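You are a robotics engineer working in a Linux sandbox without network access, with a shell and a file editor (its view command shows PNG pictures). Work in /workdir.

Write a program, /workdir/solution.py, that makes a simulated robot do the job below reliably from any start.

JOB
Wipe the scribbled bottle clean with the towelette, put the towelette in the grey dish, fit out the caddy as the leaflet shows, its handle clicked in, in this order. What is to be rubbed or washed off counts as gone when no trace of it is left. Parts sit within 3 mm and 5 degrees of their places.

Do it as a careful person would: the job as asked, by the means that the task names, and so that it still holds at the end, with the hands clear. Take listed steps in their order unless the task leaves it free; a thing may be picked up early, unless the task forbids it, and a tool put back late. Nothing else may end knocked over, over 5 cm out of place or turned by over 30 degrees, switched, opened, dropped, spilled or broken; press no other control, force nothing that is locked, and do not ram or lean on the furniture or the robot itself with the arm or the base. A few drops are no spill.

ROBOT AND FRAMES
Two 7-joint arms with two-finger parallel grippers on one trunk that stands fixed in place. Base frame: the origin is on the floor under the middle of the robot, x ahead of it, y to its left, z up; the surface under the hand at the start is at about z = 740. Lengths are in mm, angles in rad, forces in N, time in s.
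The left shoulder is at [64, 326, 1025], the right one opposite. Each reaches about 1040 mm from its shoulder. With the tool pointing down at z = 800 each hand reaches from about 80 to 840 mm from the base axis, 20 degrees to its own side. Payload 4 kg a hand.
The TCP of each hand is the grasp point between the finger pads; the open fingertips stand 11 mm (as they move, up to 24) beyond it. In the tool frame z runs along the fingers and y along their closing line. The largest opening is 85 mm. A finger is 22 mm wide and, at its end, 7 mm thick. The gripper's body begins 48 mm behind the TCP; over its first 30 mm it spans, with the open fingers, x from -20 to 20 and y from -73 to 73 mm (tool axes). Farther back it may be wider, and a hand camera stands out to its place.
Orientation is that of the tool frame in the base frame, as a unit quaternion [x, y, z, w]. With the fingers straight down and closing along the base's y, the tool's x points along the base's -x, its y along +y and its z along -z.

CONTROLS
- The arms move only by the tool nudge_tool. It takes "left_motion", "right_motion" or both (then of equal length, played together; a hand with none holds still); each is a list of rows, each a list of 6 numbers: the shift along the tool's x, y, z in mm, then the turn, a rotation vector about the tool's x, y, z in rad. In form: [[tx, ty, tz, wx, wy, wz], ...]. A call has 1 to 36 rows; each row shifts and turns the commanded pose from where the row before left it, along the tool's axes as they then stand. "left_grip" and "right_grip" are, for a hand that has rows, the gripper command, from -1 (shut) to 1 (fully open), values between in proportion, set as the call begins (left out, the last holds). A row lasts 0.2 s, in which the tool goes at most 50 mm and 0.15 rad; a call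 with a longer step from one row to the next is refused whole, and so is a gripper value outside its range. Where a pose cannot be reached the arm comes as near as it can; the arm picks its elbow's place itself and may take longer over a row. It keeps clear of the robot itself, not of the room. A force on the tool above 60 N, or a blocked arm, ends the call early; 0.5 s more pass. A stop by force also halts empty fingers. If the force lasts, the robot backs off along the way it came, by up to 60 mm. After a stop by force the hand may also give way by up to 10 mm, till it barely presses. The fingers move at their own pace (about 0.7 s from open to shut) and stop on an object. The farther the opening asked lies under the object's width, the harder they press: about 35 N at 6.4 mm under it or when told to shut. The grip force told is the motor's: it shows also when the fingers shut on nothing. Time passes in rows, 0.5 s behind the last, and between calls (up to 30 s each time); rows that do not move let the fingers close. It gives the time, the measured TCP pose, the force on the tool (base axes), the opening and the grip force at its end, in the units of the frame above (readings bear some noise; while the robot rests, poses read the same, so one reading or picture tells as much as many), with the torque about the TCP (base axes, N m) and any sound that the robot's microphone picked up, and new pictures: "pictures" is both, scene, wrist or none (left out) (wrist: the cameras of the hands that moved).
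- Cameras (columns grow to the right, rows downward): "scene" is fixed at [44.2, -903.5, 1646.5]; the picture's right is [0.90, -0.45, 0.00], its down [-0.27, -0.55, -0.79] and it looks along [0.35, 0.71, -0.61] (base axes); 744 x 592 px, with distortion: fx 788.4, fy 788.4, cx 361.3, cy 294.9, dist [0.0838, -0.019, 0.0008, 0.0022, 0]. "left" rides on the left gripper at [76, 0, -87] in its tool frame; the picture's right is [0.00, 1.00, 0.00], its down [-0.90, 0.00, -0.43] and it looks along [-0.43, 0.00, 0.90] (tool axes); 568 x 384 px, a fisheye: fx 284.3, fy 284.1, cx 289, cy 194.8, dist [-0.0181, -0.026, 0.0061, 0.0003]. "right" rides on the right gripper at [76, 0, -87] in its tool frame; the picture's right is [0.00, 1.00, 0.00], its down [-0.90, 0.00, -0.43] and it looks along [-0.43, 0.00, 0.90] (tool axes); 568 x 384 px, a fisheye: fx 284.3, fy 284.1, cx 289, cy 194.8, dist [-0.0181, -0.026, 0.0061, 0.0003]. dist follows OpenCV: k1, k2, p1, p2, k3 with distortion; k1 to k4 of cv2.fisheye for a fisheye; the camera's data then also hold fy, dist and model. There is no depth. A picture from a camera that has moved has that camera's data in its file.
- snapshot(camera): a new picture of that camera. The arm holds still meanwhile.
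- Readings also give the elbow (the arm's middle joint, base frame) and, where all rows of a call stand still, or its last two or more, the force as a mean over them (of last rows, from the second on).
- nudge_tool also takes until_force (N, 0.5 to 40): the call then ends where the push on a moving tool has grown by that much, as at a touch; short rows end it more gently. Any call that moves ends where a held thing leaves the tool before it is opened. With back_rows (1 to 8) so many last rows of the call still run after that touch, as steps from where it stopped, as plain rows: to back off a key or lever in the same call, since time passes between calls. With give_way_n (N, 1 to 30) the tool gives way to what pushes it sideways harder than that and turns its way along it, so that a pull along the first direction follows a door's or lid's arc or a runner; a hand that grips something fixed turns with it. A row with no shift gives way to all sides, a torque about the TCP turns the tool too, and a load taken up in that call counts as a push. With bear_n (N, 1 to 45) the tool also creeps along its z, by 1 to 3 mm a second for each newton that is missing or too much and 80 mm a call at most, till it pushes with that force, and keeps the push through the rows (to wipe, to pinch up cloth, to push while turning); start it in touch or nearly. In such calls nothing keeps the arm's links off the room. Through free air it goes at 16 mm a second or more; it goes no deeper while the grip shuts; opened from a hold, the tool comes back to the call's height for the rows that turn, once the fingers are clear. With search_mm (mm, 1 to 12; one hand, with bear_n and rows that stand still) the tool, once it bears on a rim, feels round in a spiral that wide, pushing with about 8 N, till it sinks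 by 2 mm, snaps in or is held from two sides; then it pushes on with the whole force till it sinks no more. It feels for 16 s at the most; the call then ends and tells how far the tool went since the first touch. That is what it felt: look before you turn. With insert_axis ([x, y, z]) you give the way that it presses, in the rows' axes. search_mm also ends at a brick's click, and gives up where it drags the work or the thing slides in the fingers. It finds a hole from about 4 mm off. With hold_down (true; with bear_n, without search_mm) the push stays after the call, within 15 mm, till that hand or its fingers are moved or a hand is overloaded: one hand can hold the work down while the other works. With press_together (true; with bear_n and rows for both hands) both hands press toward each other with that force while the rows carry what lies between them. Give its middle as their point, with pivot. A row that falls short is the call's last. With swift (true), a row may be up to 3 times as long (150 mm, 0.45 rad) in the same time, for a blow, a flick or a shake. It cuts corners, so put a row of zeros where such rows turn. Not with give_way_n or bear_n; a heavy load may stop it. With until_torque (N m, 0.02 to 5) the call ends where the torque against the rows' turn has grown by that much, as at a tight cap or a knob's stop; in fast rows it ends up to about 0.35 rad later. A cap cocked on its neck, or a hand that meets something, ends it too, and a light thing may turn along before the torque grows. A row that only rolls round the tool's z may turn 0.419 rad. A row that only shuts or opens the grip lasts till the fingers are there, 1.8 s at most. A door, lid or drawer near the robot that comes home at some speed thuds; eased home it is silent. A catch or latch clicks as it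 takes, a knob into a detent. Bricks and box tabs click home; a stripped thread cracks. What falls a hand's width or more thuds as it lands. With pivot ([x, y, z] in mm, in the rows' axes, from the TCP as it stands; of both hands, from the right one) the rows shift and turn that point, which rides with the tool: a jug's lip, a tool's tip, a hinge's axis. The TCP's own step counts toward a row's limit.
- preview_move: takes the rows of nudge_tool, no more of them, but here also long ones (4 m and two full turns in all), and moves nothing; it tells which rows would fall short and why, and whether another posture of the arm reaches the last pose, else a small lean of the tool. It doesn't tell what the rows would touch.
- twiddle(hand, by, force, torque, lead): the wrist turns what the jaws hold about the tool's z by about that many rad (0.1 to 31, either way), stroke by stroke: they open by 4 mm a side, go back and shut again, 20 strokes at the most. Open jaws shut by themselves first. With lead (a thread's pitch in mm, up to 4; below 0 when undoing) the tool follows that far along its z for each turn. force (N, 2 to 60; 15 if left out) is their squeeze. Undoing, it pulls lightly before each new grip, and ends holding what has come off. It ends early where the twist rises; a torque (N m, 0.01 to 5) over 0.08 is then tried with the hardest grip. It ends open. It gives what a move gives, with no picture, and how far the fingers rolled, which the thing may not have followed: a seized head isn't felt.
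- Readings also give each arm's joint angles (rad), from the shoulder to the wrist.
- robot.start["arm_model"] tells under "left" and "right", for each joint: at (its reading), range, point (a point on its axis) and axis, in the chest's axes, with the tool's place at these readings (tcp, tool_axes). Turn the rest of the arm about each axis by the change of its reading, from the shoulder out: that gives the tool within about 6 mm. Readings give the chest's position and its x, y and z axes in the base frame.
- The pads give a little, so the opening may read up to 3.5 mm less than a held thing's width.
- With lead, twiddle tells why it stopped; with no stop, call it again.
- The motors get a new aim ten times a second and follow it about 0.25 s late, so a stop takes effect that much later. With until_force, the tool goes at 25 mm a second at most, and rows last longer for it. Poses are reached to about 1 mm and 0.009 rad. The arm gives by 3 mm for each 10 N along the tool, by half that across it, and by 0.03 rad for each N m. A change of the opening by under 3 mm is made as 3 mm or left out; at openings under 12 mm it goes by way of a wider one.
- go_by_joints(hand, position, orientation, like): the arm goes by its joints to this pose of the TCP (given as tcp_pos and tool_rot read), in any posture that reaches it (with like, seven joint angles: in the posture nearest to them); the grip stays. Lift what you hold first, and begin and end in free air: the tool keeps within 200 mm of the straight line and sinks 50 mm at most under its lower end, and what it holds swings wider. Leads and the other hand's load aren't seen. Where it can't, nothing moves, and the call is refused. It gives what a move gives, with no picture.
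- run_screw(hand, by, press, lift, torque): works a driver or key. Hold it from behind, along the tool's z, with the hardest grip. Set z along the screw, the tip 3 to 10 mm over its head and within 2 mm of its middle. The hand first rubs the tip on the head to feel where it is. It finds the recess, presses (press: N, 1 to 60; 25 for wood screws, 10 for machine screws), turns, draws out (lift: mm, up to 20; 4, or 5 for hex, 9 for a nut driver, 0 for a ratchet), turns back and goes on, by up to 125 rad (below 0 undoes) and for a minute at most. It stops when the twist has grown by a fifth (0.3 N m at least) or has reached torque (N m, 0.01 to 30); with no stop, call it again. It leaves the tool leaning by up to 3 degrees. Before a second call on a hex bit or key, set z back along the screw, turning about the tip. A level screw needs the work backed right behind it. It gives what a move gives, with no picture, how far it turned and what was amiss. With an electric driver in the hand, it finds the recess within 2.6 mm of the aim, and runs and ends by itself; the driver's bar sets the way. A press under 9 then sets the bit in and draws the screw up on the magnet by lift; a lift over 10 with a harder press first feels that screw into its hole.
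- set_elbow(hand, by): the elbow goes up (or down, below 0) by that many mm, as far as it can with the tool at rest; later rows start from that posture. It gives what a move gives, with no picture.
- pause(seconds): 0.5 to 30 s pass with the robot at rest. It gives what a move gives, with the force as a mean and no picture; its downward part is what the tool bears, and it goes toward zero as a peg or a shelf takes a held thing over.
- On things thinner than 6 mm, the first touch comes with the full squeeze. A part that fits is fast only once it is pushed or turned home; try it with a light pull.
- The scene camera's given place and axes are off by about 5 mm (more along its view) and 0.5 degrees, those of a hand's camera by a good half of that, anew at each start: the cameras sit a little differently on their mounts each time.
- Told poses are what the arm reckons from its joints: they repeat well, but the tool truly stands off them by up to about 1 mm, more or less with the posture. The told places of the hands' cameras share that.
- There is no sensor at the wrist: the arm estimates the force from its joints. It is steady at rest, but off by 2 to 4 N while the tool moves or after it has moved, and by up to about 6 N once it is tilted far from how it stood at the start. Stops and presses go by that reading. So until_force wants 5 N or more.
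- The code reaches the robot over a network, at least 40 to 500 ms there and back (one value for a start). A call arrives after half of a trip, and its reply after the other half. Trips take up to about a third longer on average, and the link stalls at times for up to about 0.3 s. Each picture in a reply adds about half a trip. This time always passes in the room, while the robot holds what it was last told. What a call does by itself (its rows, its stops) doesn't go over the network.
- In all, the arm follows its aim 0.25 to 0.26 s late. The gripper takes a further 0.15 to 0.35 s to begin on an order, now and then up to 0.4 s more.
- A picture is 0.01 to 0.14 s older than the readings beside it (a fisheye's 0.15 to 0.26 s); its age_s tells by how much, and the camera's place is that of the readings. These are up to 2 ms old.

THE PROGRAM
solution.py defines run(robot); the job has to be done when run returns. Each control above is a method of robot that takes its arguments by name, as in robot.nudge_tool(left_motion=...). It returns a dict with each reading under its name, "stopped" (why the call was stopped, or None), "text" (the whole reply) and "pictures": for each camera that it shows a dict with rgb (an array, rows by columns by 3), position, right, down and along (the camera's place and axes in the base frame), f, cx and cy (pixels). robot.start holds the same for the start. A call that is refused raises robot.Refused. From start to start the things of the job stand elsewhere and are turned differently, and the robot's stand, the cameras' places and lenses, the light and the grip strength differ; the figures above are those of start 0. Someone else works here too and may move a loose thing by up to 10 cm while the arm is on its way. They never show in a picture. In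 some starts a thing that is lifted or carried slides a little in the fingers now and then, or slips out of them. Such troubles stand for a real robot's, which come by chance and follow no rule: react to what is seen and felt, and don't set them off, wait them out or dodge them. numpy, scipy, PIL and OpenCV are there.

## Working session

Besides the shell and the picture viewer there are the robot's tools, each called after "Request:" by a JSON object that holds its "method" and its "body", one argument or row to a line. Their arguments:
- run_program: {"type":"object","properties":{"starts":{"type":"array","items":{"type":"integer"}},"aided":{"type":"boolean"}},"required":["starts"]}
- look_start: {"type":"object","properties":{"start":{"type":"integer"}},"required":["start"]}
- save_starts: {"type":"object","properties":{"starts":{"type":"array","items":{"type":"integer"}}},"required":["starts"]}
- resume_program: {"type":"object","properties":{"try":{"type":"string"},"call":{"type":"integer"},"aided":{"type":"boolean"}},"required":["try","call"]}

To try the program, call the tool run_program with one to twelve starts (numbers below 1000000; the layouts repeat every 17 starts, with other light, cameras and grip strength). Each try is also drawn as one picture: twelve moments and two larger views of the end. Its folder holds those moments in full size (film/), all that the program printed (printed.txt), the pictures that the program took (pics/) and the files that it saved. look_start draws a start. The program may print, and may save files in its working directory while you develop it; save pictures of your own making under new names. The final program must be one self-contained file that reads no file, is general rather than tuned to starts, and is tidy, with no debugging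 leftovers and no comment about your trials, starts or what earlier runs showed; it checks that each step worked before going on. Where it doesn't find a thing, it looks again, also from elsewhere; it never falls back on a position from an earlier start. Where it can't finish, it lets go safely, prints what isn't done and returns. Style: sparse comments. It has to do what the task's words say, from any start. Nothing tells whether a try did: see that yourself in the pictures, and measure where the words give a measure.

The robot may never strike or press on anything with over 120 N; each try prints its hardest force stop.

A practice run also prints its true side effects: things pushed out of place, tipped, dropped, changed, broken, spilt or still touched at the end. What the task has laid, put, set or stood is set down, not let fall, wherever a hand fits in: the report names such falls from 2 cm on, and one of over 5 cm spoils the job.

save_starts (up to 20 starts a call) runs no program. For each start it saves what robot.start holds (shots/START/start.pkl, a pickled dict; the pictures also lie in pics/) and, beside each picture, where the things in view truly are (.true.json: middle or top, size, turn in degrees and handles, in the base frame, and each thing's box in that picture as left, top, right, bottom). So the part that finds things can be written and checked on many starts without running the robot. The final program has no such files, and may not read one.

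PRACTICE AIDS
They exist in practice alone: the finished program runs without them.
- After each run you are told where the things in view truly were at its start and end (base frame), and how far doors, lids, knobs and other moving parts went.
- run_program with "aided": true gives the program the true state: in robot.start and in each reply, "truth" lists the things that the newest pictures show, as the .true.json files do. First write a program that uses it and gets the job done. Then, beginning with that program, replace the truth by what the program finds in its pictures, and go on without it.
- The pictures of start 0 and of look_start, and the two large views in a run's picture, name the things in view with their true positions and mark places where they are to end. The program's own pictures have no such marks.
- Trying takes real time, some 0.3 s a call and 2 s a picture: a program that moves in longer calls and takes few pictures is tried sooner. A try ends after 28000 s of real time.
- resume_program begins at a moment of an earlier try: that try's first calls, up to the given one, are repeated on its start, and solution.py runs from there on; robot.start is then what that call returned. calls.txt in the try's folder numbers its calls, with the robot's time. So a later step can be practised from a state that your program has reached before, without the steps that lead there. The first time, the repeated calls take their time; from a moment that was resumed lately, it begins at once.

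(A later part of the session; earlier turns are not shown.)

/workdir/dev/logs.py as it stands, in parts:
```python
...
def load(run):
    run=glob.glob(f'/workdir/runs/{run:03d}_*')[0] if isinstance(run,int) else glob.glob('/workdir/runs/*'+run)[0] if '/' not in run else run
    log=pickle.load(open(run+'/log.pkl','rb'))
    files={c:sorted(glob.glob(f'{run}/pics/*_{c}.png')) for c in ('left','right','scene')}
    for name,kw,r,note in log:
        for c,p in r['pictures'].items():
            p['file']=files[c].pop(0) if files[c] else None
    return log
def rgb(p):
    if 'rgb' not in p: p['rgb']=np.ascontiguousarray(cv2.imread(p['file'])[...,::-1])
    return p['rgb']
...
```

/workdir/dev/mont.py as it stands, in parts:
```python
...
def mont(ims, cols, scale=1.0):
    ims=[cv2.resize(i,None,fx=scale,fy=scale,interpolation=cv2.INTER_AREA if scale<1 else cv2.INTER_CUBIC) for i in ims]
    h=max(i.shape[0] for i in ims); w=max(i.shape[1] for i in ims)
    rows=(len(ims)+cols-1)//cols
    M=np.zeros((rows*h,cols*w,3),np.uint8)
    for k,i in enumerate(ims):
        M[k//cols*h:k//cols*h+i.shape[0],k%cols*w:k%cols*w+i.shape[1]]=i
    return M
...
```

```bash
cd /workdir && ls dev dev/src runs && cat dev/src/00_geom.py
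```

```text
dev:
aid.py
base.py
e1.py
e2.py
e3.py
hook.py
logs.py
mont.py
ortho.py
src

dev/src:
00_geom.py
10_motion.py

runs:
002_start0
003_start0
004_start0
005_start0
006_start6
007_start5
007_start7
008_start0
008_start16
008_start5
"""Wipes the scribbled bottle, puts the towelette away and fits out the toiletry caddy."""
import math

import cv2
import numpy as np
from scipy import ndimage
from scipy.spatial.transform import Rotation

TABLE = 740.0
UP = np.array([0.0, 0.0, 1.0])
DOWN = np.diag([-1.0, 1.0, -1.0, 1.0])


class Trouble(Exception):
    """A step did not work; it may be tried again."""


class GiveUp(Exception):
    """The job cannot be finished."""


# ---------------------------------------------------------------- geometry

def unit(v):
    v = np.asarray(v, float)
    return v / np.maximum(np.linalg.norm(v, axis=-1, keepdims=True), 1e-12)


def wrap(angle, period=2 * math.pi):
    return (angle + period / 2) % period - period / 2


def shift(x, y=None, z=None):
    T = np.eye(4)
    T[:3, 3] = x if y is None else (x, y, z)
    return T


def turn(x, y=None, z=None):
    T = np.eye(4)
    T[:3, :3] = cv2.Rodrigues(np.array(x if y is None else (x, y, z), float))[0]
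    return T


def upright(x, y, z, yaw):
    return shift(x, y, z) @ turn(0, 0, yaw)


def inverse(T):
    out = np.eye(4)
    out[:3, :3] = T[:3, :3].T
    out[:3, 3] = -T[:3, :3].T @ T[:3, 3]
    return out


def carry(T, points):
    """Points carried by a pose, or by each of a stack of poses."""
    points = np.asarray(points, float)
    if T.ndim == 2:
        return points @ T[:3, :3].T + T[:3, 3]
    return points @ T[:, :3, :3].transpose(0, 2, 1) + T[:, None, :3, 3]


def rotvec(T):
    return Rotation.from_matrix(T[..., :3, :3]).as_rotvec()


def gap(A, B):
    """Distance and angle between two poses."""
    D = inverse(A) @ B
    return np.linalg.norm(D[:3, 3]), np.linalg.norm(rotvec(D))


def raised(T, dz):
    return shift(0, 0, dz) @ T


def turned_in_place(T, vector):
    return shift(T[:3, 3]) @ turn(vector) @ shift(-T[:3, 3]) @ T


def between(A, B, t):
    out = A @ turn(t * rotvec(inverse(A) @ B))
    out[:3, 3] = A[:3, 3] + t * (B[:3, 3] - A[:3, 3])
    return out


def lean_and_yaw(T):
    """Splits an orientation into a yaw and, after it, a turn about a level axis."""
    axis = np.cross(UP, T[:3, 2])
    lean = unit(axis) * math.atan2(np.linalg.norm(axis), T[2, 2])
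    rest = turn(-lean) @ T
    return lean, math.atan2(rest[1, 0], rest[0, 0])


def yaw_of(T):
    return lean_and_yaw(T)[1]


def tilt_of(T):
    return math.acos(np.clip(T[2, 2], -1, 1))


def heading(angle):
    return np.array([math.cos(angle), math.sin(angle), 0.0])


def hanging(point, yaw, lean=(0, 0, 0)):
    """A tool pose: fingers down, turned by yaw, then leant."""
    return shift(point) @ turn(lean) @ turn(0, 0, yaw) @ DOWN


def box_distance(points, box):
    """Signed distance to a box (middle, half sizes, radius of its upright edges)."""
    middle, half, radius = box
    q = np.abs(points - middle) - half
    flat = q[..., :2] + radius
    side = np.linalg.norm(np.maximum(flat, 0), axis=-1) + np.minimum(flat.max(-1), 0) - radius
    top = q[..., 2]
    return np.hypot(np.maximum(side, 0), np.maximum(top, 0)) + np.minimum(np.maximum(side, top), 0)


def block(x, y, z, radius=0.0):
    """A box from its ranges along the three axes."""
    low, high = np.array([x, y, z], float).T
    return (low + high) / 2, (high - low) / 2, radius
```

```bash
cd /workdir && cat dev/src/10_motion.py dev/aid.py dev/e3.py dev/hook.py dev/logs.py dev/ortho.py dev/mont.py
```

```text
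# ---------------------------------------------------------------- the arms

UPPER_ARM, FOREARM, HAND_LENGTH = 420.8, 314.5, 309.5
FULL_OPENING = 85.3
ROW_MM, ROW_RAD = 47.0, 0.142


def tip_reach(opening):
    """How far the fingertips stand beyond the TCP."""
    return math.sqrt(57.15 ** 2 - (opening / 2 - 5.1) ** 2) - 32.0


def hand_balls(opening):
    """Balls (x, y, z, radius) that fill the gripper, its camera and the wrist."""
    w, tip = opening / 2, tip_reach(opening)
    knuckle = np.array([w + 23, tip - 49])
    crank = np.array([np.interp(opening, (0, 38, 85), v) for v in ((55, 61, 62), (-63, -71, -85))])
    finger = [(x, w + 3.5, tip - 3.5, 3.5) for x in (-7.5, 0, 7.5)]
    finger += [(x, w + 6.5, tip - s, 6.5) for x in (-5, 5) for s in (12, 20, 28, 36)]
    finger += [(x, *(knuckle + t * (crank - knuckle)), 8.5) for x in (-4, 4) for t in (0, .33, .66, 1)]
    finger += [(x, w + 9 + t * (4 - w), tip - 46 - t * (tip + 38), 8) for x in (-10, 10) for t in (0, .3, .6)]
    finger += [(0, 12, -63, 15), (0, 22, -84, 20), (0, 24, -116, 14), (21, 12, -116, 14), (-21, 12, -116, 14),
               (62, 28, -157, 22)]
    middle = [(82, 0, -99, 20), (52, 0, -116, 11), (62, 0, -157, 22), (-42, 0, -98, 21), (0, 0, -135, 39),
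              (0, 0, -172, 41), (0, 0, -212, 41), (0, 0, -255, 46), (0, 0, -305, 55)]
    finger = np.array(finger)
    return np.vstack([finger, finger * (1, -1, 1, 1), middle])


def limb_balls(shoulder, elbow, wrist):
    steps = np.linspace(0, 1, 6)[:-1, None]
    points = np.concatenate([a[..., None, :] + steps * (b - a)[..., None, :]
                             for a, b in ((np.broadcast_to(shoulder, elbow.shape), elbow), (elbow, wrist))], -2)
    return points, np.full(points.shape[-2], 58.0)


def posture(shoulder, poses):
    """Wrist, elbow (raised), reach, wrist bend and wrist roll for a stack of tool poses."""
    z = poses[:, :3, 2]
    wrist = poses[:, :3, 3] - HAND_LENGTH * z
    reach = np.linalg.norm(wrist - shoulder, axis=1)
    out = (wrist - shoulder) / reach[:, None]
    span = np.minimum(reach, UPPER_ARM + FOREARM - 0.1)
    along = (UPPER_ARM ** 2 - FOREARM ** 2 + span ** 2) / (2 * span)
    height = np.sqrt(np.maximum(UPPER_ARM ** 2 - along ** 2, 0))
    elbow = shoulder + along[:, None] * out + height[:, None] * unit(UP - out * out[:, 2:])
    fore = np.einsum('ni,nij->nj', unit(wrist - elbow), poses[:, :3, :3])
    return wrist, elbow, reach, np.arccos(np.clip(fore[:, 2], -1, 1)), np.arctan2(fore[:, 1], fore[:, 0])


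def resampled(keys, speed=1.0):
    """One pose a row along straight pieces, eased in and out."""
    lengths = [max(d / ROW_MM, a / ROW_RAD) for d, a in (gap(A, B) for A, B in zip(keys, keys[1:]))]
    marks = np.concatenate([[0], np.cumsum(lengths)])
    steps = []
    while sum(steps) < marks[-1] or not steps:
        n = len(steps) + 1
        steps = [min(speed, 0.3 * (min(i, n - 1 - i) + 1)) for i in range(n)]
    poses = []
    for s in np.cumsum(steps) * marks[-1] / sum(steps):
        i = min(np.searchsorted(marks, s, side='right') - 1, len(lengths) - 1)
        poses.append(between(keys[i], keys[i + 1], min((s - marks[i]) / max(lengths[i], 1e-9), 1.0)))
    return poses


class Hand:
    """One arm: readings, moves, and the search for free ways."""

    def __init__(self, cell, side):
        self.cell, self.side = cell, side
        start = cell.robot.start
        foot = start['arm_model'][side]['point'][0]
        self.shoulder = np.array(start['chest position']) + (foot[0], foot[1], 0)
        self.sign = 1 if side == 'left' else -1
        self.aim = self.at
        self.load = None
        self.grasp = None

    def reading(self, name):
        return self.cell.reply[f'{self.side}_{name}']

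    @property
    def at(self):
        T = shift(self.reading('tcp_pos'))
        T[:3, :3] = Rotation.from_quat(self.reading('tool_rot')).as_matrix()
        return T

    @property
    def opening(self):
        return self.reading('opening')

    @property
    def force(self):
        return np.array(self.reading('wrist_force'))

    @property
    def other(self):
        return self.cell.right if self.side == 'left' else self.cell.left

    def bearing(self, point):
        return math.atan2(point[1] - self.shoulder[1], point[0] - self.shoulder[0])

    def send(self, poses, width=None, **options):
        """Runs one row for each pose. Returns why it stopped, if it did."""
        for first in range(0, len(poses), 36):
            rows = []
            for T in poses[first:first + 36]:
                step = inverse(self.aim) @ T
                rows.append([round(float(v), 5) for v in (*step[:3, 3], *rotvec(step))])
                self.aim = T
            order = {f'{self.side}_motion': rows}
            if width is not None:
                order[f'{self.side}_grip'] = float(np.clip(2 * width / FULL_OPENING - 1, -1, 1))
            reply = self.cell.call('nudge_tool', **order, **options)
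            distance, angle = gap(self.aim, self.at)
            if reply['stopped'] or distance > 6 or angle > 0.05 or 'bear_n' in options:
                self.aim = self.at
            if reply['stopped']:
                return reply['stopped']
            if (distance > 6 or angle > 0.05) and 'bear_n' not in options:
                return 'fell short'
        return None

    def line(self, *keys, speed=1.0, **options):
        return self.send(resampled([self.aim, *keys], speed), **options)

    def move(self, *keys, **options):
        why = self.line(*keys, **options)
        if why:
            raise Trouble(f'the {self.side} hand was stopped: {why}')

    def grip(self, width):
        self.send([self.aim], width)

    def settle(self, goal, mm=0.7, rad=0.005, tries=4):
        """Corrects the pose until the reading is that near to the goal."""
        for _ in range(tries):
            distance, angle = gap(self.at, goal)
            if distance <= mm and angle <= rad:
                return
            self.aim = between(self.aim, self.at, 0.5) if distance > 1.2 or angle > 0.009 else self.aim
            self.line(goal)

    def raise_elbow(self, goal):
        """Goes to a pose by the joints, into the posture that the planning assumes."""
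        _, _, _, bend, roll = posture(self.shoulder, goal[None])
        like = [-self.sign * self.bearing(goal[:3, 3]), 0.3, 0.0, 1.4, 0.0, bend[0], -self.sign * roll[0]]
        self.cell.call('go_by_joints', hand=self.side, position=goal[:3, 3].tolist(),
                       orientation=Rotation.from_matrix(goal[:3, :3]).as_quat().tolist(),
                       like=[float(v) for v in like])
        self.aim = goal if gap(goal, self.at)[0] < 3 else self.at

    def balls(self):
        """Middles and radii of balls that fill this arm and its load as they stand."""
        T, hand = self.at, self.outline(self.opening, self.load, self.grasp)
        limb, radii = limb_balls(self.shoulder, np.array(self.reading('elbow')), carry(T, (0, 0, -HAND_LENGTH)))
        return np.vstack([carry(T, hand[:, :3]), limb]), np.concatenate([hand[:, 3], radii])

    @staticmethod
    def outline(opening, load=None, grasp=None):
        balls = hand_balls(opening)
        if load is None:
            return balls
        return np.vstack([balls, np.c_[carry(inverse(grasp), load.balls[:, :3]), load.balls[:, 3]]])

    def slack(self, poses):
        """How far each pose is from the arm's limits; below 0 it is beyond them."""
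        _, _, reach, bend, roll = posture(self.shoulder, poses)
        return np.min([(729 - reach) / 100, (reach - 290) / 100, 1.97 - bend, bend - 0.3, 2.85 - np.abs(roll)], 0)

    def room(self, poses, opening, load=None, grasp=None, ignore=(), other_arm=True):
        """The free distance round the arm, and its load, at each pose."""
        balls = self.outline(opening, load, grasp)
        wrist, elbow = posture(self.shoulder, poses)[:2]
        limb, limb_radii = limb_balls(self.shoulder, elbow, wrist)
        points = np.concatenate([carry(poses, balls[:, :3]), limb], 1)
        radii = np.concatenate([balls[:, 3], limb_radii])
        free = np.minimum((points[..., 2] - radii).min(1) - TABLE, 80.0)
        for thing in self.cell.things.values():
            if thing.pose is None or thing is load or thing in ignore or thing is self.other.load:
                continue
            local = carry(inverse(thing.pose), points)
            near = box_distance(local, thing.bounds) - radii < 80
            if near.any():
                distance = np.full(near.shape, 80.0)
                distance[near] = thing.distance(local[near]) - np.broadcast_to(radii, near.shape)[near]
                free = np.minimum(free, distance.min(1))
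        if other_arm:
            middles, sizes = self.other.balls()
            flat = points.reshape(-1, 3)
            squares = (flat ** 2).sum(1)[:, None] + (middles ** 2).sum(1) - 2 * flat @ middles.T
            distance = (np.sqrt(np.maximum(squares, 0)) - sizes).min(1).reshape(points.shape[:2]) - radii
            free = np.minimum(free, distance.min(1) - 25)
        return free

    def ways(self, start, goal, frame):
        """Candidate ways, as stops (point, share of the turn done), with the spin to make."""
        a, b = start[:3, 3], goal[:3, 3]
        spin = wrap(yaw_of(goal @ frame) - yaw_of(start @ frame))
        hub = self.shoulder + (380, -self.sign * 110, 0)
        found = []
        for z in (None, *np.arange(min(a[2], b[2]) + 20, 1140, 35)):
            high = [p if z is None else np.array([p[0], p[1], max(z, p[2])]) for p in (a, b)]
            drawn = [p + 70 * unit((self.shoulder - p) * (1, 1, 0)) * (p[2] > q[2] + 1) for p, q in zip(high, (a, b))]
            level = max(high[0][2], high[1][2])
            centre = np.array([hub[0], hub[1], level])
            for p, q in (high, drawn)[:1 if z is None else 2]:
                half = (p + q) / 4 + centre / 2
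                for middle in ([], [(half, .5)], [(centre, 0), (centre, 1)], [(q, 0)], [(p, 1)]):
                    stops = [(a, 0), (p, 0), *middle, (q, 1), (b, 1)]
                    for angle in (spin, spin - math.copysign(2 * math.pi, spin)):
                        cost = sum(max(np.linalg.norm(v[0] - u[0]) / ROW_MM, abs(angle * (v[1] - u[1])) / ROW_RAD)
                                   + 0.2 * np.linalg.norm(v[0] - u[0]) / ROW_MM for u, v in zip(stops, stops[1:]))
                        found.append((cost, stops, angle))
        return [way[1:] for way in sorted(found, key=lambda way: way[0])]

    def route(self, start, goal, opening, load=None, grasp=None, margin=14.0, other_arm=True):
        """Poses along a free way within reach, or None."""
        frame = DOWN if load is None else inverse(grasp)
        if load is not None and max(tilt_of(start @ frame), tilt_of(goal @ frame)) > 2.0:
            frame = DOWN
        (lean0, yaw0), (lean1, _) = lean_and_yaw(start @ frame), lean_and_yaw(goal @ frame)
        ends = np.array([start, goal])
        margin = min(margin, self.room(ends, opening, load, grasp, other_arm=other_arm).min() - 1.5)
        least = min(0.0, self.slack(ends).min() - 0.02)
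        swing = np.linalg.norm(lean1 - lean0)
        for stops, spin in self.ways(start, goal, frame):
            points, shares = [stops[0][0]], [0.0]
            for (p, s), (q, t) in zip(stops, stops[1:]):
                n = math.ceil(max(np.linalg.norm(q - p) / 22, (t - s) * math.hypot(spin, swing) / 0.14))
                points += [p + (q - p) * (i + 1) / n for i in range(n)]
                shares += [s + (t - s) * (i + 1) / n for i in range(n)]
            shares = np.array(shares)[:, None]
            poses = np.tile(np.eye(4), (len(points), 1, 1))
            poses[:, :3, :3] = ((Rotation.from_rotvec(lean0 + shares * (lean1 - lean0))
                                 * Rotation.from_rotvec((yaw0 + shares * spin) * UP)).as_matrix() @ frame[:3, :3].T)
            poses[:, :3, 3] = points
            if self.slack(poses).min() < least or np.abs(np.diff(posture(self.shoulder, poses)[4])).max(initial=0) > 1:
                continue
            if all(self.room(part, opening, load, grasp, other_arm=other_arm).min() >= margin
                   for part in (poses[::4], poses)):
                return [*poses[1:-1], goal]
        return None

    def travel(self, goal, width=None, speed=1.0):
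        """Goes to a pose along a free way; the other arm makes room if it must."""
        opening = max(self.opening, width or 0)
        way = self.route(self.aim, goal, opening, self.load, self.grasp)
        blocked = way is None or self.room(goal[None], opening, self.load, self.grasp)[0] < min(
            10, self.room(goal[None], opening, self.load, self.grasp, other_arm=False)[0])
        if blocked and not self.other.parked:
            self.other.park()
            way = self.route(self.aim, goal, opening, self.load, self.grasp)
        if way is None:
            raise Trouble(f'no free way for the {self.side} hand')
        self.move(*way, width=width, speed=speed)

    @property
    def rest(self):
        return hanging(self.shoulder + (370, self.sign * 130, 45), -self.sign * 1.6)

    @property
    def parked(self):
        return np.linalg.norm(self.at[:3, 3] - self.rest[:3, 3]) < 30

    def park(self):
        if self.parked:
            return
        point = self.rest[:3, 3]
        roll = posture(self.shoulder, self.aim[None])[4][0]
        goals = [hanging(point, self.bearing(point) + math.pi + float(np.clip(roll, -2, 2)))]
        if self.load is not None:
            goals.insert(0, shift(point - self.aim[:3, 3]) @ self.aim)
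        for goal in goals:
            way = self.slack(goal[None])[0] > 0 and self.route(self.aim, goal, self.opening, self.load, self.grasp)
            if way:
                return self.move(*way)
        raise Trouble(f'the {self.side} hand cannot get out of the way')


class Thing:
    def __init__(s, name, boxes):
        s.name, s.boxes, s.pose = name, boxes, None
        lo = np.min([b[0]-b[1] for b in boxes], 0); hi = np.max([b[0]+b[1] for b in boxes], 0)
        s.bounds = ((lo+hi)/2, (hi-lo)/2, 0.)
        pts = []
        for m, h, r in boxes:
            rad = min(h.min(), 16)
            g = np.meshgrid(*[np.linspace(-(v-rad), v-rad, max(1, math.ceil((v-rad)/10)+1)) for v in h])
            pts.append(np.c_[np.stack(g, -1).reshape(-1, 3)+m, np.full(g[0].size, rad)])
        s.balls = np.vstack(pts)
    def distance(s, p):
        return np.min([box_distance(p, b) for b in s.boxes], 0)
class Cell:
    def __init__(s, robot):
        s.robot = robot; s.reply = dict(robot.start); s.things = {}
        s.left, s.right = Hand(s, 'left'), Hand(s, 'right')
    def call(s, name, **kw):
        r = getattr(s.robot, name)(**kw); s.reply.update(r); return r
    def truth(s):
        k = 0
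        for t in s.reply['truth']:
            if 'centre' not in t or 'size' not in t: continue
            n = t['name']
            if n == 'short divider': n += str(k); k += 1
            x, y, z = t['size']
            if n not in s.things:
                b = [block((-x/2, x/2), (-y/2, y/2), (0, z))]
                if n == 'leaflet': b = [block((-x/2, x/2), (-y/2+i*13.4, y/2), (0, 26.5*(i+1))) for i in range(10)]
                s.things[n] = Thing(n, b)
            s.things[n].pose = upright(*t['centre'][:2], t['foot_top_z'][0], math.radians(t['yaw']))
            s.things[n].h = z
    def snap(s, hand, note):
        s.robot.note = note
        hand.send([hand.aim], pictures='wrist'); s.robot.note = ''
def survey(c):
    for hand, stops in ((c.right, [(480,-300,-90),(600,-90,-90),(620,-350,90),(480,-110,90)]), (c.left, [(560,330,90),(590,90,90),(460,230,-90),(580,480,-90)])):
        for i, (x, y, yaw) in enumerate(stops):
            T = hanging((x, y, 1085), math.radians(yaw))
            if i == 0:
                if hand is c.right: c.left.raise_elbow(c.left.rest)
                if hand is c.right: hand.raise_elbow(T)
                else: c.right.park()
            hand.travel(T); c.snap(hand, 'survey')
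    c.left.park()
def aimed(eye, target, up):
    d = unit(np.array(target, float)-eye); a = math.radians(15)
    y = unit(np.cross(d, up)); x = np.cross(y, d)
    T = np.eye(4); T[:3,:3] = np.c_[x, y, d]; T = T @ turn(0, a, 0); T[:3, 3] = eye
    return T @ shift(-76, 0, 87.4)
def tr(c, n): return [(t['centre'], t.get('yaw'), t.get('tilt'), t.get('foot_top_z', t.get('top_z'))) for t in c.reply['truth'] if t['name'][:6] == n[:6] and 'centre' in t]
def pick_best(hand, th, gs):
    return max(gs, key=lambda g: hand.slack(np.array([th.pose @ g, raised(th.pose @ g, 60)])).min())
def wipe(c):
    L, R = c.left, c.right
    cl = [t for t in c.reply['truth'] if t['name'] == 'towelette'][0]['centre']
    T = hanging((cl[0], cl[1], TABLE+tip_reach(50)+3), math.radians(180))
    L.travel(raised(T, 130), width=50); c.snap(L, 'cloth')
    L.move(T); f0 = L.force
    L.send([L.aim]*5, bear_n=6); print('bear', L.at[:3, 3], L.force-f0)
    L.send([L.aim]*6, width=0, bear_n=6); print('shut', L.at[:3, 3], L.force-f0, L.opening, L.reading('finger_force'))
    L.move(raised(L.aim, 120), speed=.6); c.snap(L, 'cloth up'); print(L.opening, tr(c, 'towelette'))
    L.park()
    th = c.things['scribbled bottle']
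    g = hanging((0, 0, 88), math.pi/2); T = th.pose @ g
    print('slack', R.slack(T[None]), R.room(T[None], 68, ignore=[th]))
    R.travel(raised(T, 90), width=68); R.move(T, speed=.5); R.grip(0); print('held', R.opening); c.snap(R, 'held')
    R.load, R.grasp = th, g
    R.move(raised(T, 20), speed=.4)
    be, ga = math.radians(-110), math.radians(20)
    z = np.array([math.cos(be)*math.cos(ga), math.sin(be)*math.cos(ga), math.sin(ga)]); y = -unit(UP-z*z[2])
    B = np.eye(4); B[:3, :3] = np.c_[np.cross(y, z), y, z]; B[:3, 3] = (cl[0]+10, cl[1]-20, 880); B = B @ shift(0, 0, -66)
    print('station', R.slack((B @ g)[None]), R.room((B @ g)[None], 54, th, g))
    R.travel(B @ g); c.snap(R, 'station'); print(tr(c, 'scribbled'))
    def W(x, zz, h):
        M = np.eye(4); M[:3, :3] = np.c_[(0, 0, -1), (-1, 0, 0), (0, 1, 0)]; M[:3, 3] = (x, -16-tip_reach(3)-h, zz)
        return B @ M
    way = L.route(L.aim, W(0, 70, 110), 3, other_arm=False); L.move(*way); c.snap(L, 'look')
    def look(tag):
        L.move(W(0, 65, 100), speed=.6); L.move(W(0, 125, 100), speed=.6); c.snap(L, 'face '+tag); c.snap(R, 'face '+tag); L.move(W(0, 65, 100), speed=.6); print(tr(c, 'scribbled'), tr(c, 'towel'), L.opening)
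    look('0')
    for k, force in enumerate((4, 7)):
        L.move(W(0, 65, 15), speed=.4); f0 = L.force; r0 = R.force
        print(L.line(W(0, 65, -6), until_force=5), carry(inverse(B), L.at[:3, 3]), L.force-f0, R.force-r0); c.snap(R, 'touch')
        h = -carry(inverse(B), L.at[:3, 3])[1]-16-tip_reach(3)
        for x in (-10, 0, 10):
            h = -carry(inverse(B), L.aim[:3, 3])[1]-16-tip_reach(3)
            keys = [W(x, zz, h) for zz in (95, 40, 95, 40, 65)]
            print(L.line(*keys, speed=.3, bear_n=force), carry(inverse(B), L.at[:3, 3]), L.force-f0, R.force-r0, L.opening)
        c.snap(R, 'rubbed'); look(str(k+1))
def fit(c):
    L, R = c.left, c.right
    cad = c.things['toiletry caddy']
    for n, G in (('long divider', shift(0, 0, 3)), ('short divider1', upright(38, 0, 3, math.pi/2)), ('short divider0', upright(-38, 0, 3, math.pi/2))):
        th = c.things[n]
        g = pick_best(L, th, [hanging((0, 0, 62+tip_reach(35)), a) for a in (math.pi/2, -math.pi/2)]); T = th.pose @ g
        L.travel(raised(T, 90), width=50); c.snap(L, 'hover '+n)
        L.move(T, speed=.4); c.snap(L, 'at '+n); L.grip(0); print(n, 'closed', L.opening, L.reading('finger_force'), L.force); c.snap(L, 'closed '+n)
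        L.load, L.grasp = th, g
        L.move(raised(T, 30), speed=.3)
        P = max([cad.pose @ G @ turn(0, 0, a) @ g for a in (0, math.pi)], key=lambda P: L.slack(P[None])[0])
        L.travel(raised(P, 85)); L.settle(raised(P, 85)); c.snap(L, 'over '+n); f0 = L.force; print(tr(c, n))
        for dz in (60, 45, 25, 10, 0, -4):
            why = L.line(raised(P, dz), speed=.3, until_force=8); print('  ', dz, why and why[:40], L.at[:3, 3]-P[:3, 3], L.force-f0, c.reply.get('sound'))
            if dz == 45: c.snap(L, 'entering '+n)
            if why: break
        L.send([L.aim]*6, bear_n=15); print('   bear', L.at[:3, 3]-P[:3, 3], L.force-f0)
        L.grip(50); L.load = None; L.move(raised(L.aim, 90), speed=.6); c.snap(L, 'placed '+n); print(tr(c, n), tr(c, 'toiletry'))
        th.pose = cad.pose @ G
    n = 'carrying handle'; th = c.things[n]
    g = pick_best(L, th, [hanging((0, 0, 136), a) for a in (0, math.pi)]); T = th.pose @ g
    L.travel(raised(T, 70), width=40); c.snap(L, 'hover '+n); L.move(T, speed=.4); L.grip(0); print(n, L.opening)
    L.load, L.grasp = th, g; L.move(raised(T, 30), speed=.3)
    P = max([cad.pose @ upright(0, 0, 70, a) @ g for a in (0, math.pi)], key=lambda P: L.slack(P[None])[0])
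    L.move(*L.route(L.aim, raised(P, 95), 18, th, g)); L.move(raised(P, 8)); L.settle(raised(P, 8)); c.snap(L, 'over '+n); print(tr(c, n))
    cen = cad.pose[:3, 3]
    R.travel(aimed(cen+(-230, -120, 190), cen+(0, 0, 110), UP)); c.snap(R, 'watch'); f0 = L.force
    for dz in (-5, -10, -15, -20, -25, -30, -40):
        why = L.line(raised(P, dz), speed=.3, until_force=8); print('  ', dz, why and why[:40], L.at[:3, 3]-P[:3, 3], L.force-f0)
        if why: break
    c.snap(R, 'watch')
    for f in (10, 20, 30, 40):
        L.send([L.aim]*6, bear_n=f); print('   bear', f, L.at[:3, 3]-P[:3, 3], L.force-f0, [l for l in c.reply['text'].split('\n') if 'click' in l or 'sound' in l])
    c.snap(R, 'watch'); print(tr(c, n), tr(c, 'toiletry'))
    L.grip(40); L.load = None; L.move(raised(L.aim, 70), speed=.6); c.snap(L, 'done'); c.snap(R, 'watch'); print(tr(c, n), tr(c, 'toiletry'))
def sides(c):
    R = c.right
    for n in ('scribbled bottle', 'bath foam bottle', 'hair oil bottle', 'talc shaker', 'hand cream tube', 'deodorant stick'):
        th = c.things[n]; tgt = th.pose[:3, 3]+(0, 0, 70); y0 = yaw_of(th.pose)
        for group in ((-90, 90), (0, 180)):
            done = False
            for el in (15, 25, 35, 45):
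                for a in group:
                    d = heading(y0+math.radians(a))*math.cos(math.radians(el))+UP*math.sin(math.radians(el)); eye = tgt+210*d
                    seg = tgt+np.linspace(40, 200, 17)[:, None]*d
                    if min(o.distance(carry(inverse(o.pose), seg)).min() for o in c.things.values() if o is not th) < 30: continue
                    for hand in (c.right, c.left):
                        for up in (np.cross(d, UP), -np.cross(d, UP), UP, -UP):
                            T = aimed(eye, tgt, up)
                            if done or hand.slack(T[None])[0] < .05 or hand.room(T[None], 85, other_arm=False)[0] < 15: continue
                            try:
                                hand.other.park(); hand.travel(T); c.snap(hand, f'side {n} {a} {el}'); done = True
                            except Trouble as e: print(e)
def run(robot):
    c = Cell(robot); c.truth(); x = round(robot.start['right_tcp_pos'][1])
    c.left.raise_elbow(c.left.rest); c.right.raise_elbow(c.right.rest)
    c.right.travel(hanging((550, -100, 1085), -1.57)); c.snap(c.right, 'survey'); c.truth(); c.right.park(); c.snap(c.left, 'survey'); c.truth()
    if abs(x+25) < 3: wipe(c)
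    elif abs(x+16) < 3: fit(c)
    else: sides(c)

# ---- development logging
import pickle as _pickle, time as _time, traceback as _tb
class _Logged:
    def __init__(s, robot):
        s._r = robot; s.Refused = robot.Refused; s.start = robot.start; s.log = []; s.note = ''
        s._add('start', {}, robot.start)
    def _add(s, name, kw, r):
        d = {k: v for k, v in r.items() if k not in ('pictures',)}
        d['pictures'] = {c: {k: v for k, v in p.items() if k != 'rgb'} for c, p in r.get('pictures', {}).items()}
        s.log.append((name, kw, d, s.note))
    def __getattr__(s, name):
        f = getattr(s._r, name)
        def g(**kw):
            r = f(**kw); s._add(name, kw, r)
            if len(s.log) % 40 == 0: s.save()
            return r
        return g
    def save(s):
        _pickle.dump(s.log, open('log.pkl', 'wb'))
_run = run
def run(robot):
    r = _Logged(robot)
    np.set_printoptions(suppress=True, precision=2, linewidth=200)
    import sys, io
    out = sys.stdout; sys.stdout = open('out.txt', 'w', buffering=1); t0 = _time.time()
    try:
        _run(r)
    except Exception:
        _tb.print_exc(file=sys.stdout)
    finally:
        r.save(); sys.stdout.close(); sys.stdout = out
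        print('real', round(_time.time() - t0), 'cpu', round(_time.process_time()), ''.join(open('out.txt').readlines()[-2:])[-300:])
import pickle, glob, cv2, numpy as np, os
def load(run):
    run=glob.glob(f'/workdir/runs/{run:03d}_*')[0] if isinstance(run,int) else glob.glob('/workdir/runs/*'+run)[0] if '/' not in run else run
    log=pickle.load(open(run+'/log.pkl','rb'))
    files={c:sorted(glob.glob(f'{run}/pics/*_{c}.png')) for c in ('left','right','scene')}
    for name,kw,r,note in log:
        for c,p in r['pictures'].items():
            p['file']=files[c].pop(0) if files[c] else None
    return log
def rgb(p):
    if 'rgb' not in p: p['rgb']=np.ascontiguousarray(cv2.imread(p['file'])[...,::-1])
    return p['rgb']
def brief(log,a=0,b=None):
    for i,(name,kw,r,note) in list(enumerate(log))[a:b]:
        h='left' if 'left_motion' in kw or kw.get('hand')=='left' else 'right'
        if h+'_tcp_pos' not in r: print(i,name,note); continue
        print(i,name[:5],h[0],len(kw.get(h+'_motion',[])),{k:(round(v,2) if isinstance(v,float) else v) for k,v in kw.items() if 'motion' not in k and k not in('position','orientation','like','hand')},'t',r['time_s'],r[h+'_tcp_pos'],'F',r[h+'_wrist_force'],'w',r[h+'_opening'],r[h+'_finger_force'],(r['stopped'] or '')[:70],note,[v for k,v in r.items() if 'sound' in k or 'hear' in k] or '')
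if __name__=='__main__':
    import sys
    brief(load(sys.argv[1]),*map(int,sys.argv[2:]))
import numpy as np, cv2
def proj(pic,P):
    R=np.array([pic['right'],pic['down'],pic['along']]); c=(P-np.array(pic['position']))@R.T
    r=np.hypot(c[...,0],c[...,1]); th=np.arctan2(r,c[...,2]); k=pic['dist']
    d=th*(1+k[0]*th**2+k[1]*th**4+k[2]*th**6+k[3]*th**8)/np.maximum(r,1e-9)
    return np.stack([pic['cx']+pic['f']*c[...,0]*d,pic['cy']+pic['fy']*c[...,1]*d],-1)
def ortho(pic,o,u,v,ur,vr,s=3,grid=20,gain=1.5):
    U,V=np.meshgrid(np.arange(ur[0],ur[1],1/s),np.arange(vr[0],vr[1],1/s))
    uv=proj(pic,np.array(o)+U[...,None]*np.array(u)+V[...,None]*np.array(v)).astype(np.float32)
    im=cv2.remap(pic['rgb'][...,::-1],uv[...,0],uv[...,1],cv2.INTER_CUBIC)
    im=(255*(im/255.)**(1/gain)).astype(np.uint8).copy()
    if grid:
        for a in range(-400,400,grid):
            for b in range(-400,400,grid):
                cv2.circle(im,(int((a-ur[0])*s),int((b-vr[0])*s)),1,(0,255,255),-1)
            cv2.putText(im,str(a),(int((a-ur[0])*s)-10,10),0,.35,(0,0,255)); cv2.putText(im,str(a),(0,int((a-vr[0])*s)+3),0,.35,(0,0,255))
    return im
import sys, cv2, numpy as np
def mont(ims, cols, scale=1.0):
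    ims=[cv2.resize(i,None,fx=scale,fy=scale,interpolation=cv2.INTER_AREA if scale<1 else cv2.INTER_CUBIC) for i in ims]
    h=max(i.shape[0] for i in ims); w=max(i.shape[1] for i in ims)
    rows=(len(ims)+cols-1)//cols
    M=np.zeros((rows*h,cols*w,3),np.uint8)
    for k,i in enumerate(ims):
        M[k//cols*h:k//cols*h+i.shape[0],k%cols*w:k%cols*w+i.shape[1]]=i
    return M
if __name__=='__main__':
    out=sys.argv[1]; cols=int(sys.argv[2]); sc=float(sys.argv[3])
    cv2.imwrite(out,mont([cv2.imread(f) for f in sys.argv[4:]],cols,sc))
```

```bash
cd /workdir && python3 - <<'E'
import sys; sys.path.insert(0,'dev')
from logs import *; from mont import mont
log=load('008_start16')
ims=[]
for i,(n,kw,r,note) in enumerate(log):
    if note.startswith('side'):
        for c,p in r['pictures'].items():
            im=rgb(p)[...,::-1].copy(); cv2.putText(im,f'{i} {note}',(5,20),0,.6,(0,0,255),2); ims.append(im); print(i,note,c)
cv2.imwrite('/tmp/a.png',mont(ims,3,0.9))
E
cat runs/008_start16/out.txt | head -20; cat runs/008_start0/out.txt; cat runs/008_start5/out.txt
```

```text
8 side scribbled bottle -90 15 right
13 side scribbled bottle 0 45 right
16 side bath foam bottle -90 15 left
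19 side bath foam bottle 180 15 right
22 side hair oil bottle -90 15 right
25 side hair oil bottle 180 15 right
27 side talc shaker -90 45 right
30 side talc shaker 0 15 right
32 side hand cream tube -90 15 right
34 side hand cream tube 0 15 right
36 side deodorant stick -90 15 right
39 side deodorant stick 180 35 right
no free way for the right hand
no free way for the right hand
no free way for the right hand
the left hand was stopped: fell short
no free way for the right hand
no free way for the right hand
long divider closed 37.1 34.3 [-0.1  1.8  3.1]
[([553.0, 113.0, 858.0], -87.0, 0, [820.0, 896.0])]
   60 None [ 0.1  -0.1  59.41] [-0.2 -0.4 -0.2] None
   45 None [-0.2  -0.4  44.11] [-0.8 -1.7  2.6] None
   25 None [-0.5  -0.1  24.31] [ 1.9 -2.2  0.2] None
   10 None [ 0.   -0.1   9.51] [-0.7 -1.3  1.7] None
   0 stopped in row 1 (left hand): the force  [ 0.6  -0.4   8.71] [-0.3 -1.3  3.4] None
   bear [ 0.9  -0.4   8.61] [-2.6 -0.6 14.4]
Traceback (most recent call last):
  File "solution.py", line 586, in run
    _run(r)
    ~~~~^^^
  File "solution.py", line 557, in run
    elif abs(x+16) < 3: fit(c)
                        ~~~^^^
  File "solution.py", line 516, in fit
    L.grip(50); L.load = None; L.move(raised(L.aim, 90), speed=.6); c.snap(L, 'placed '+n); print(tr(c, n), tr(c, 'toiletry'))
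                               ~~~~~~^^^^^^^^^^^^^^^^^^^^^^^^^^^^^
  File "solution.py", line 258, in move
    raise Trouble(f'the {self.side} hand was stopped: {why}')
<run_path>.Trouble: the left hand was stopped: fell short
bear [403.1 119.1 761.1] [-3.6  0.3  6. ]
shut [404.  118.4 764.1] [-3.2 -2.4  5.3] 2.0 29.9
2.0 [([403.0, 122.0, 847.0], None, None, 885.0)]
slack [0.46] [47.1]
held 52.4
station [-0.22] [50.02]
Traceback (most recent call last):
  File "solution.py", line 586, in run
    _run(r)
    ~~~~^^^
  File "solution.py", line 556, in run
    if abs(x+25) < 3: wipe(c)
                      ~~~~^^^
  File "solution.py", line 482, in wipe
    R.travel(B @ g); c.snap(R, 'station'); print(tr(c, 'scribbled'))
    ~~~~~~~~^^^^^^^
  File "solution.py", line 383, in travel
    raise Trouble(f'no free way for the {self.side} hand')
<run_path>.Trouble: no free way for the right hand
```

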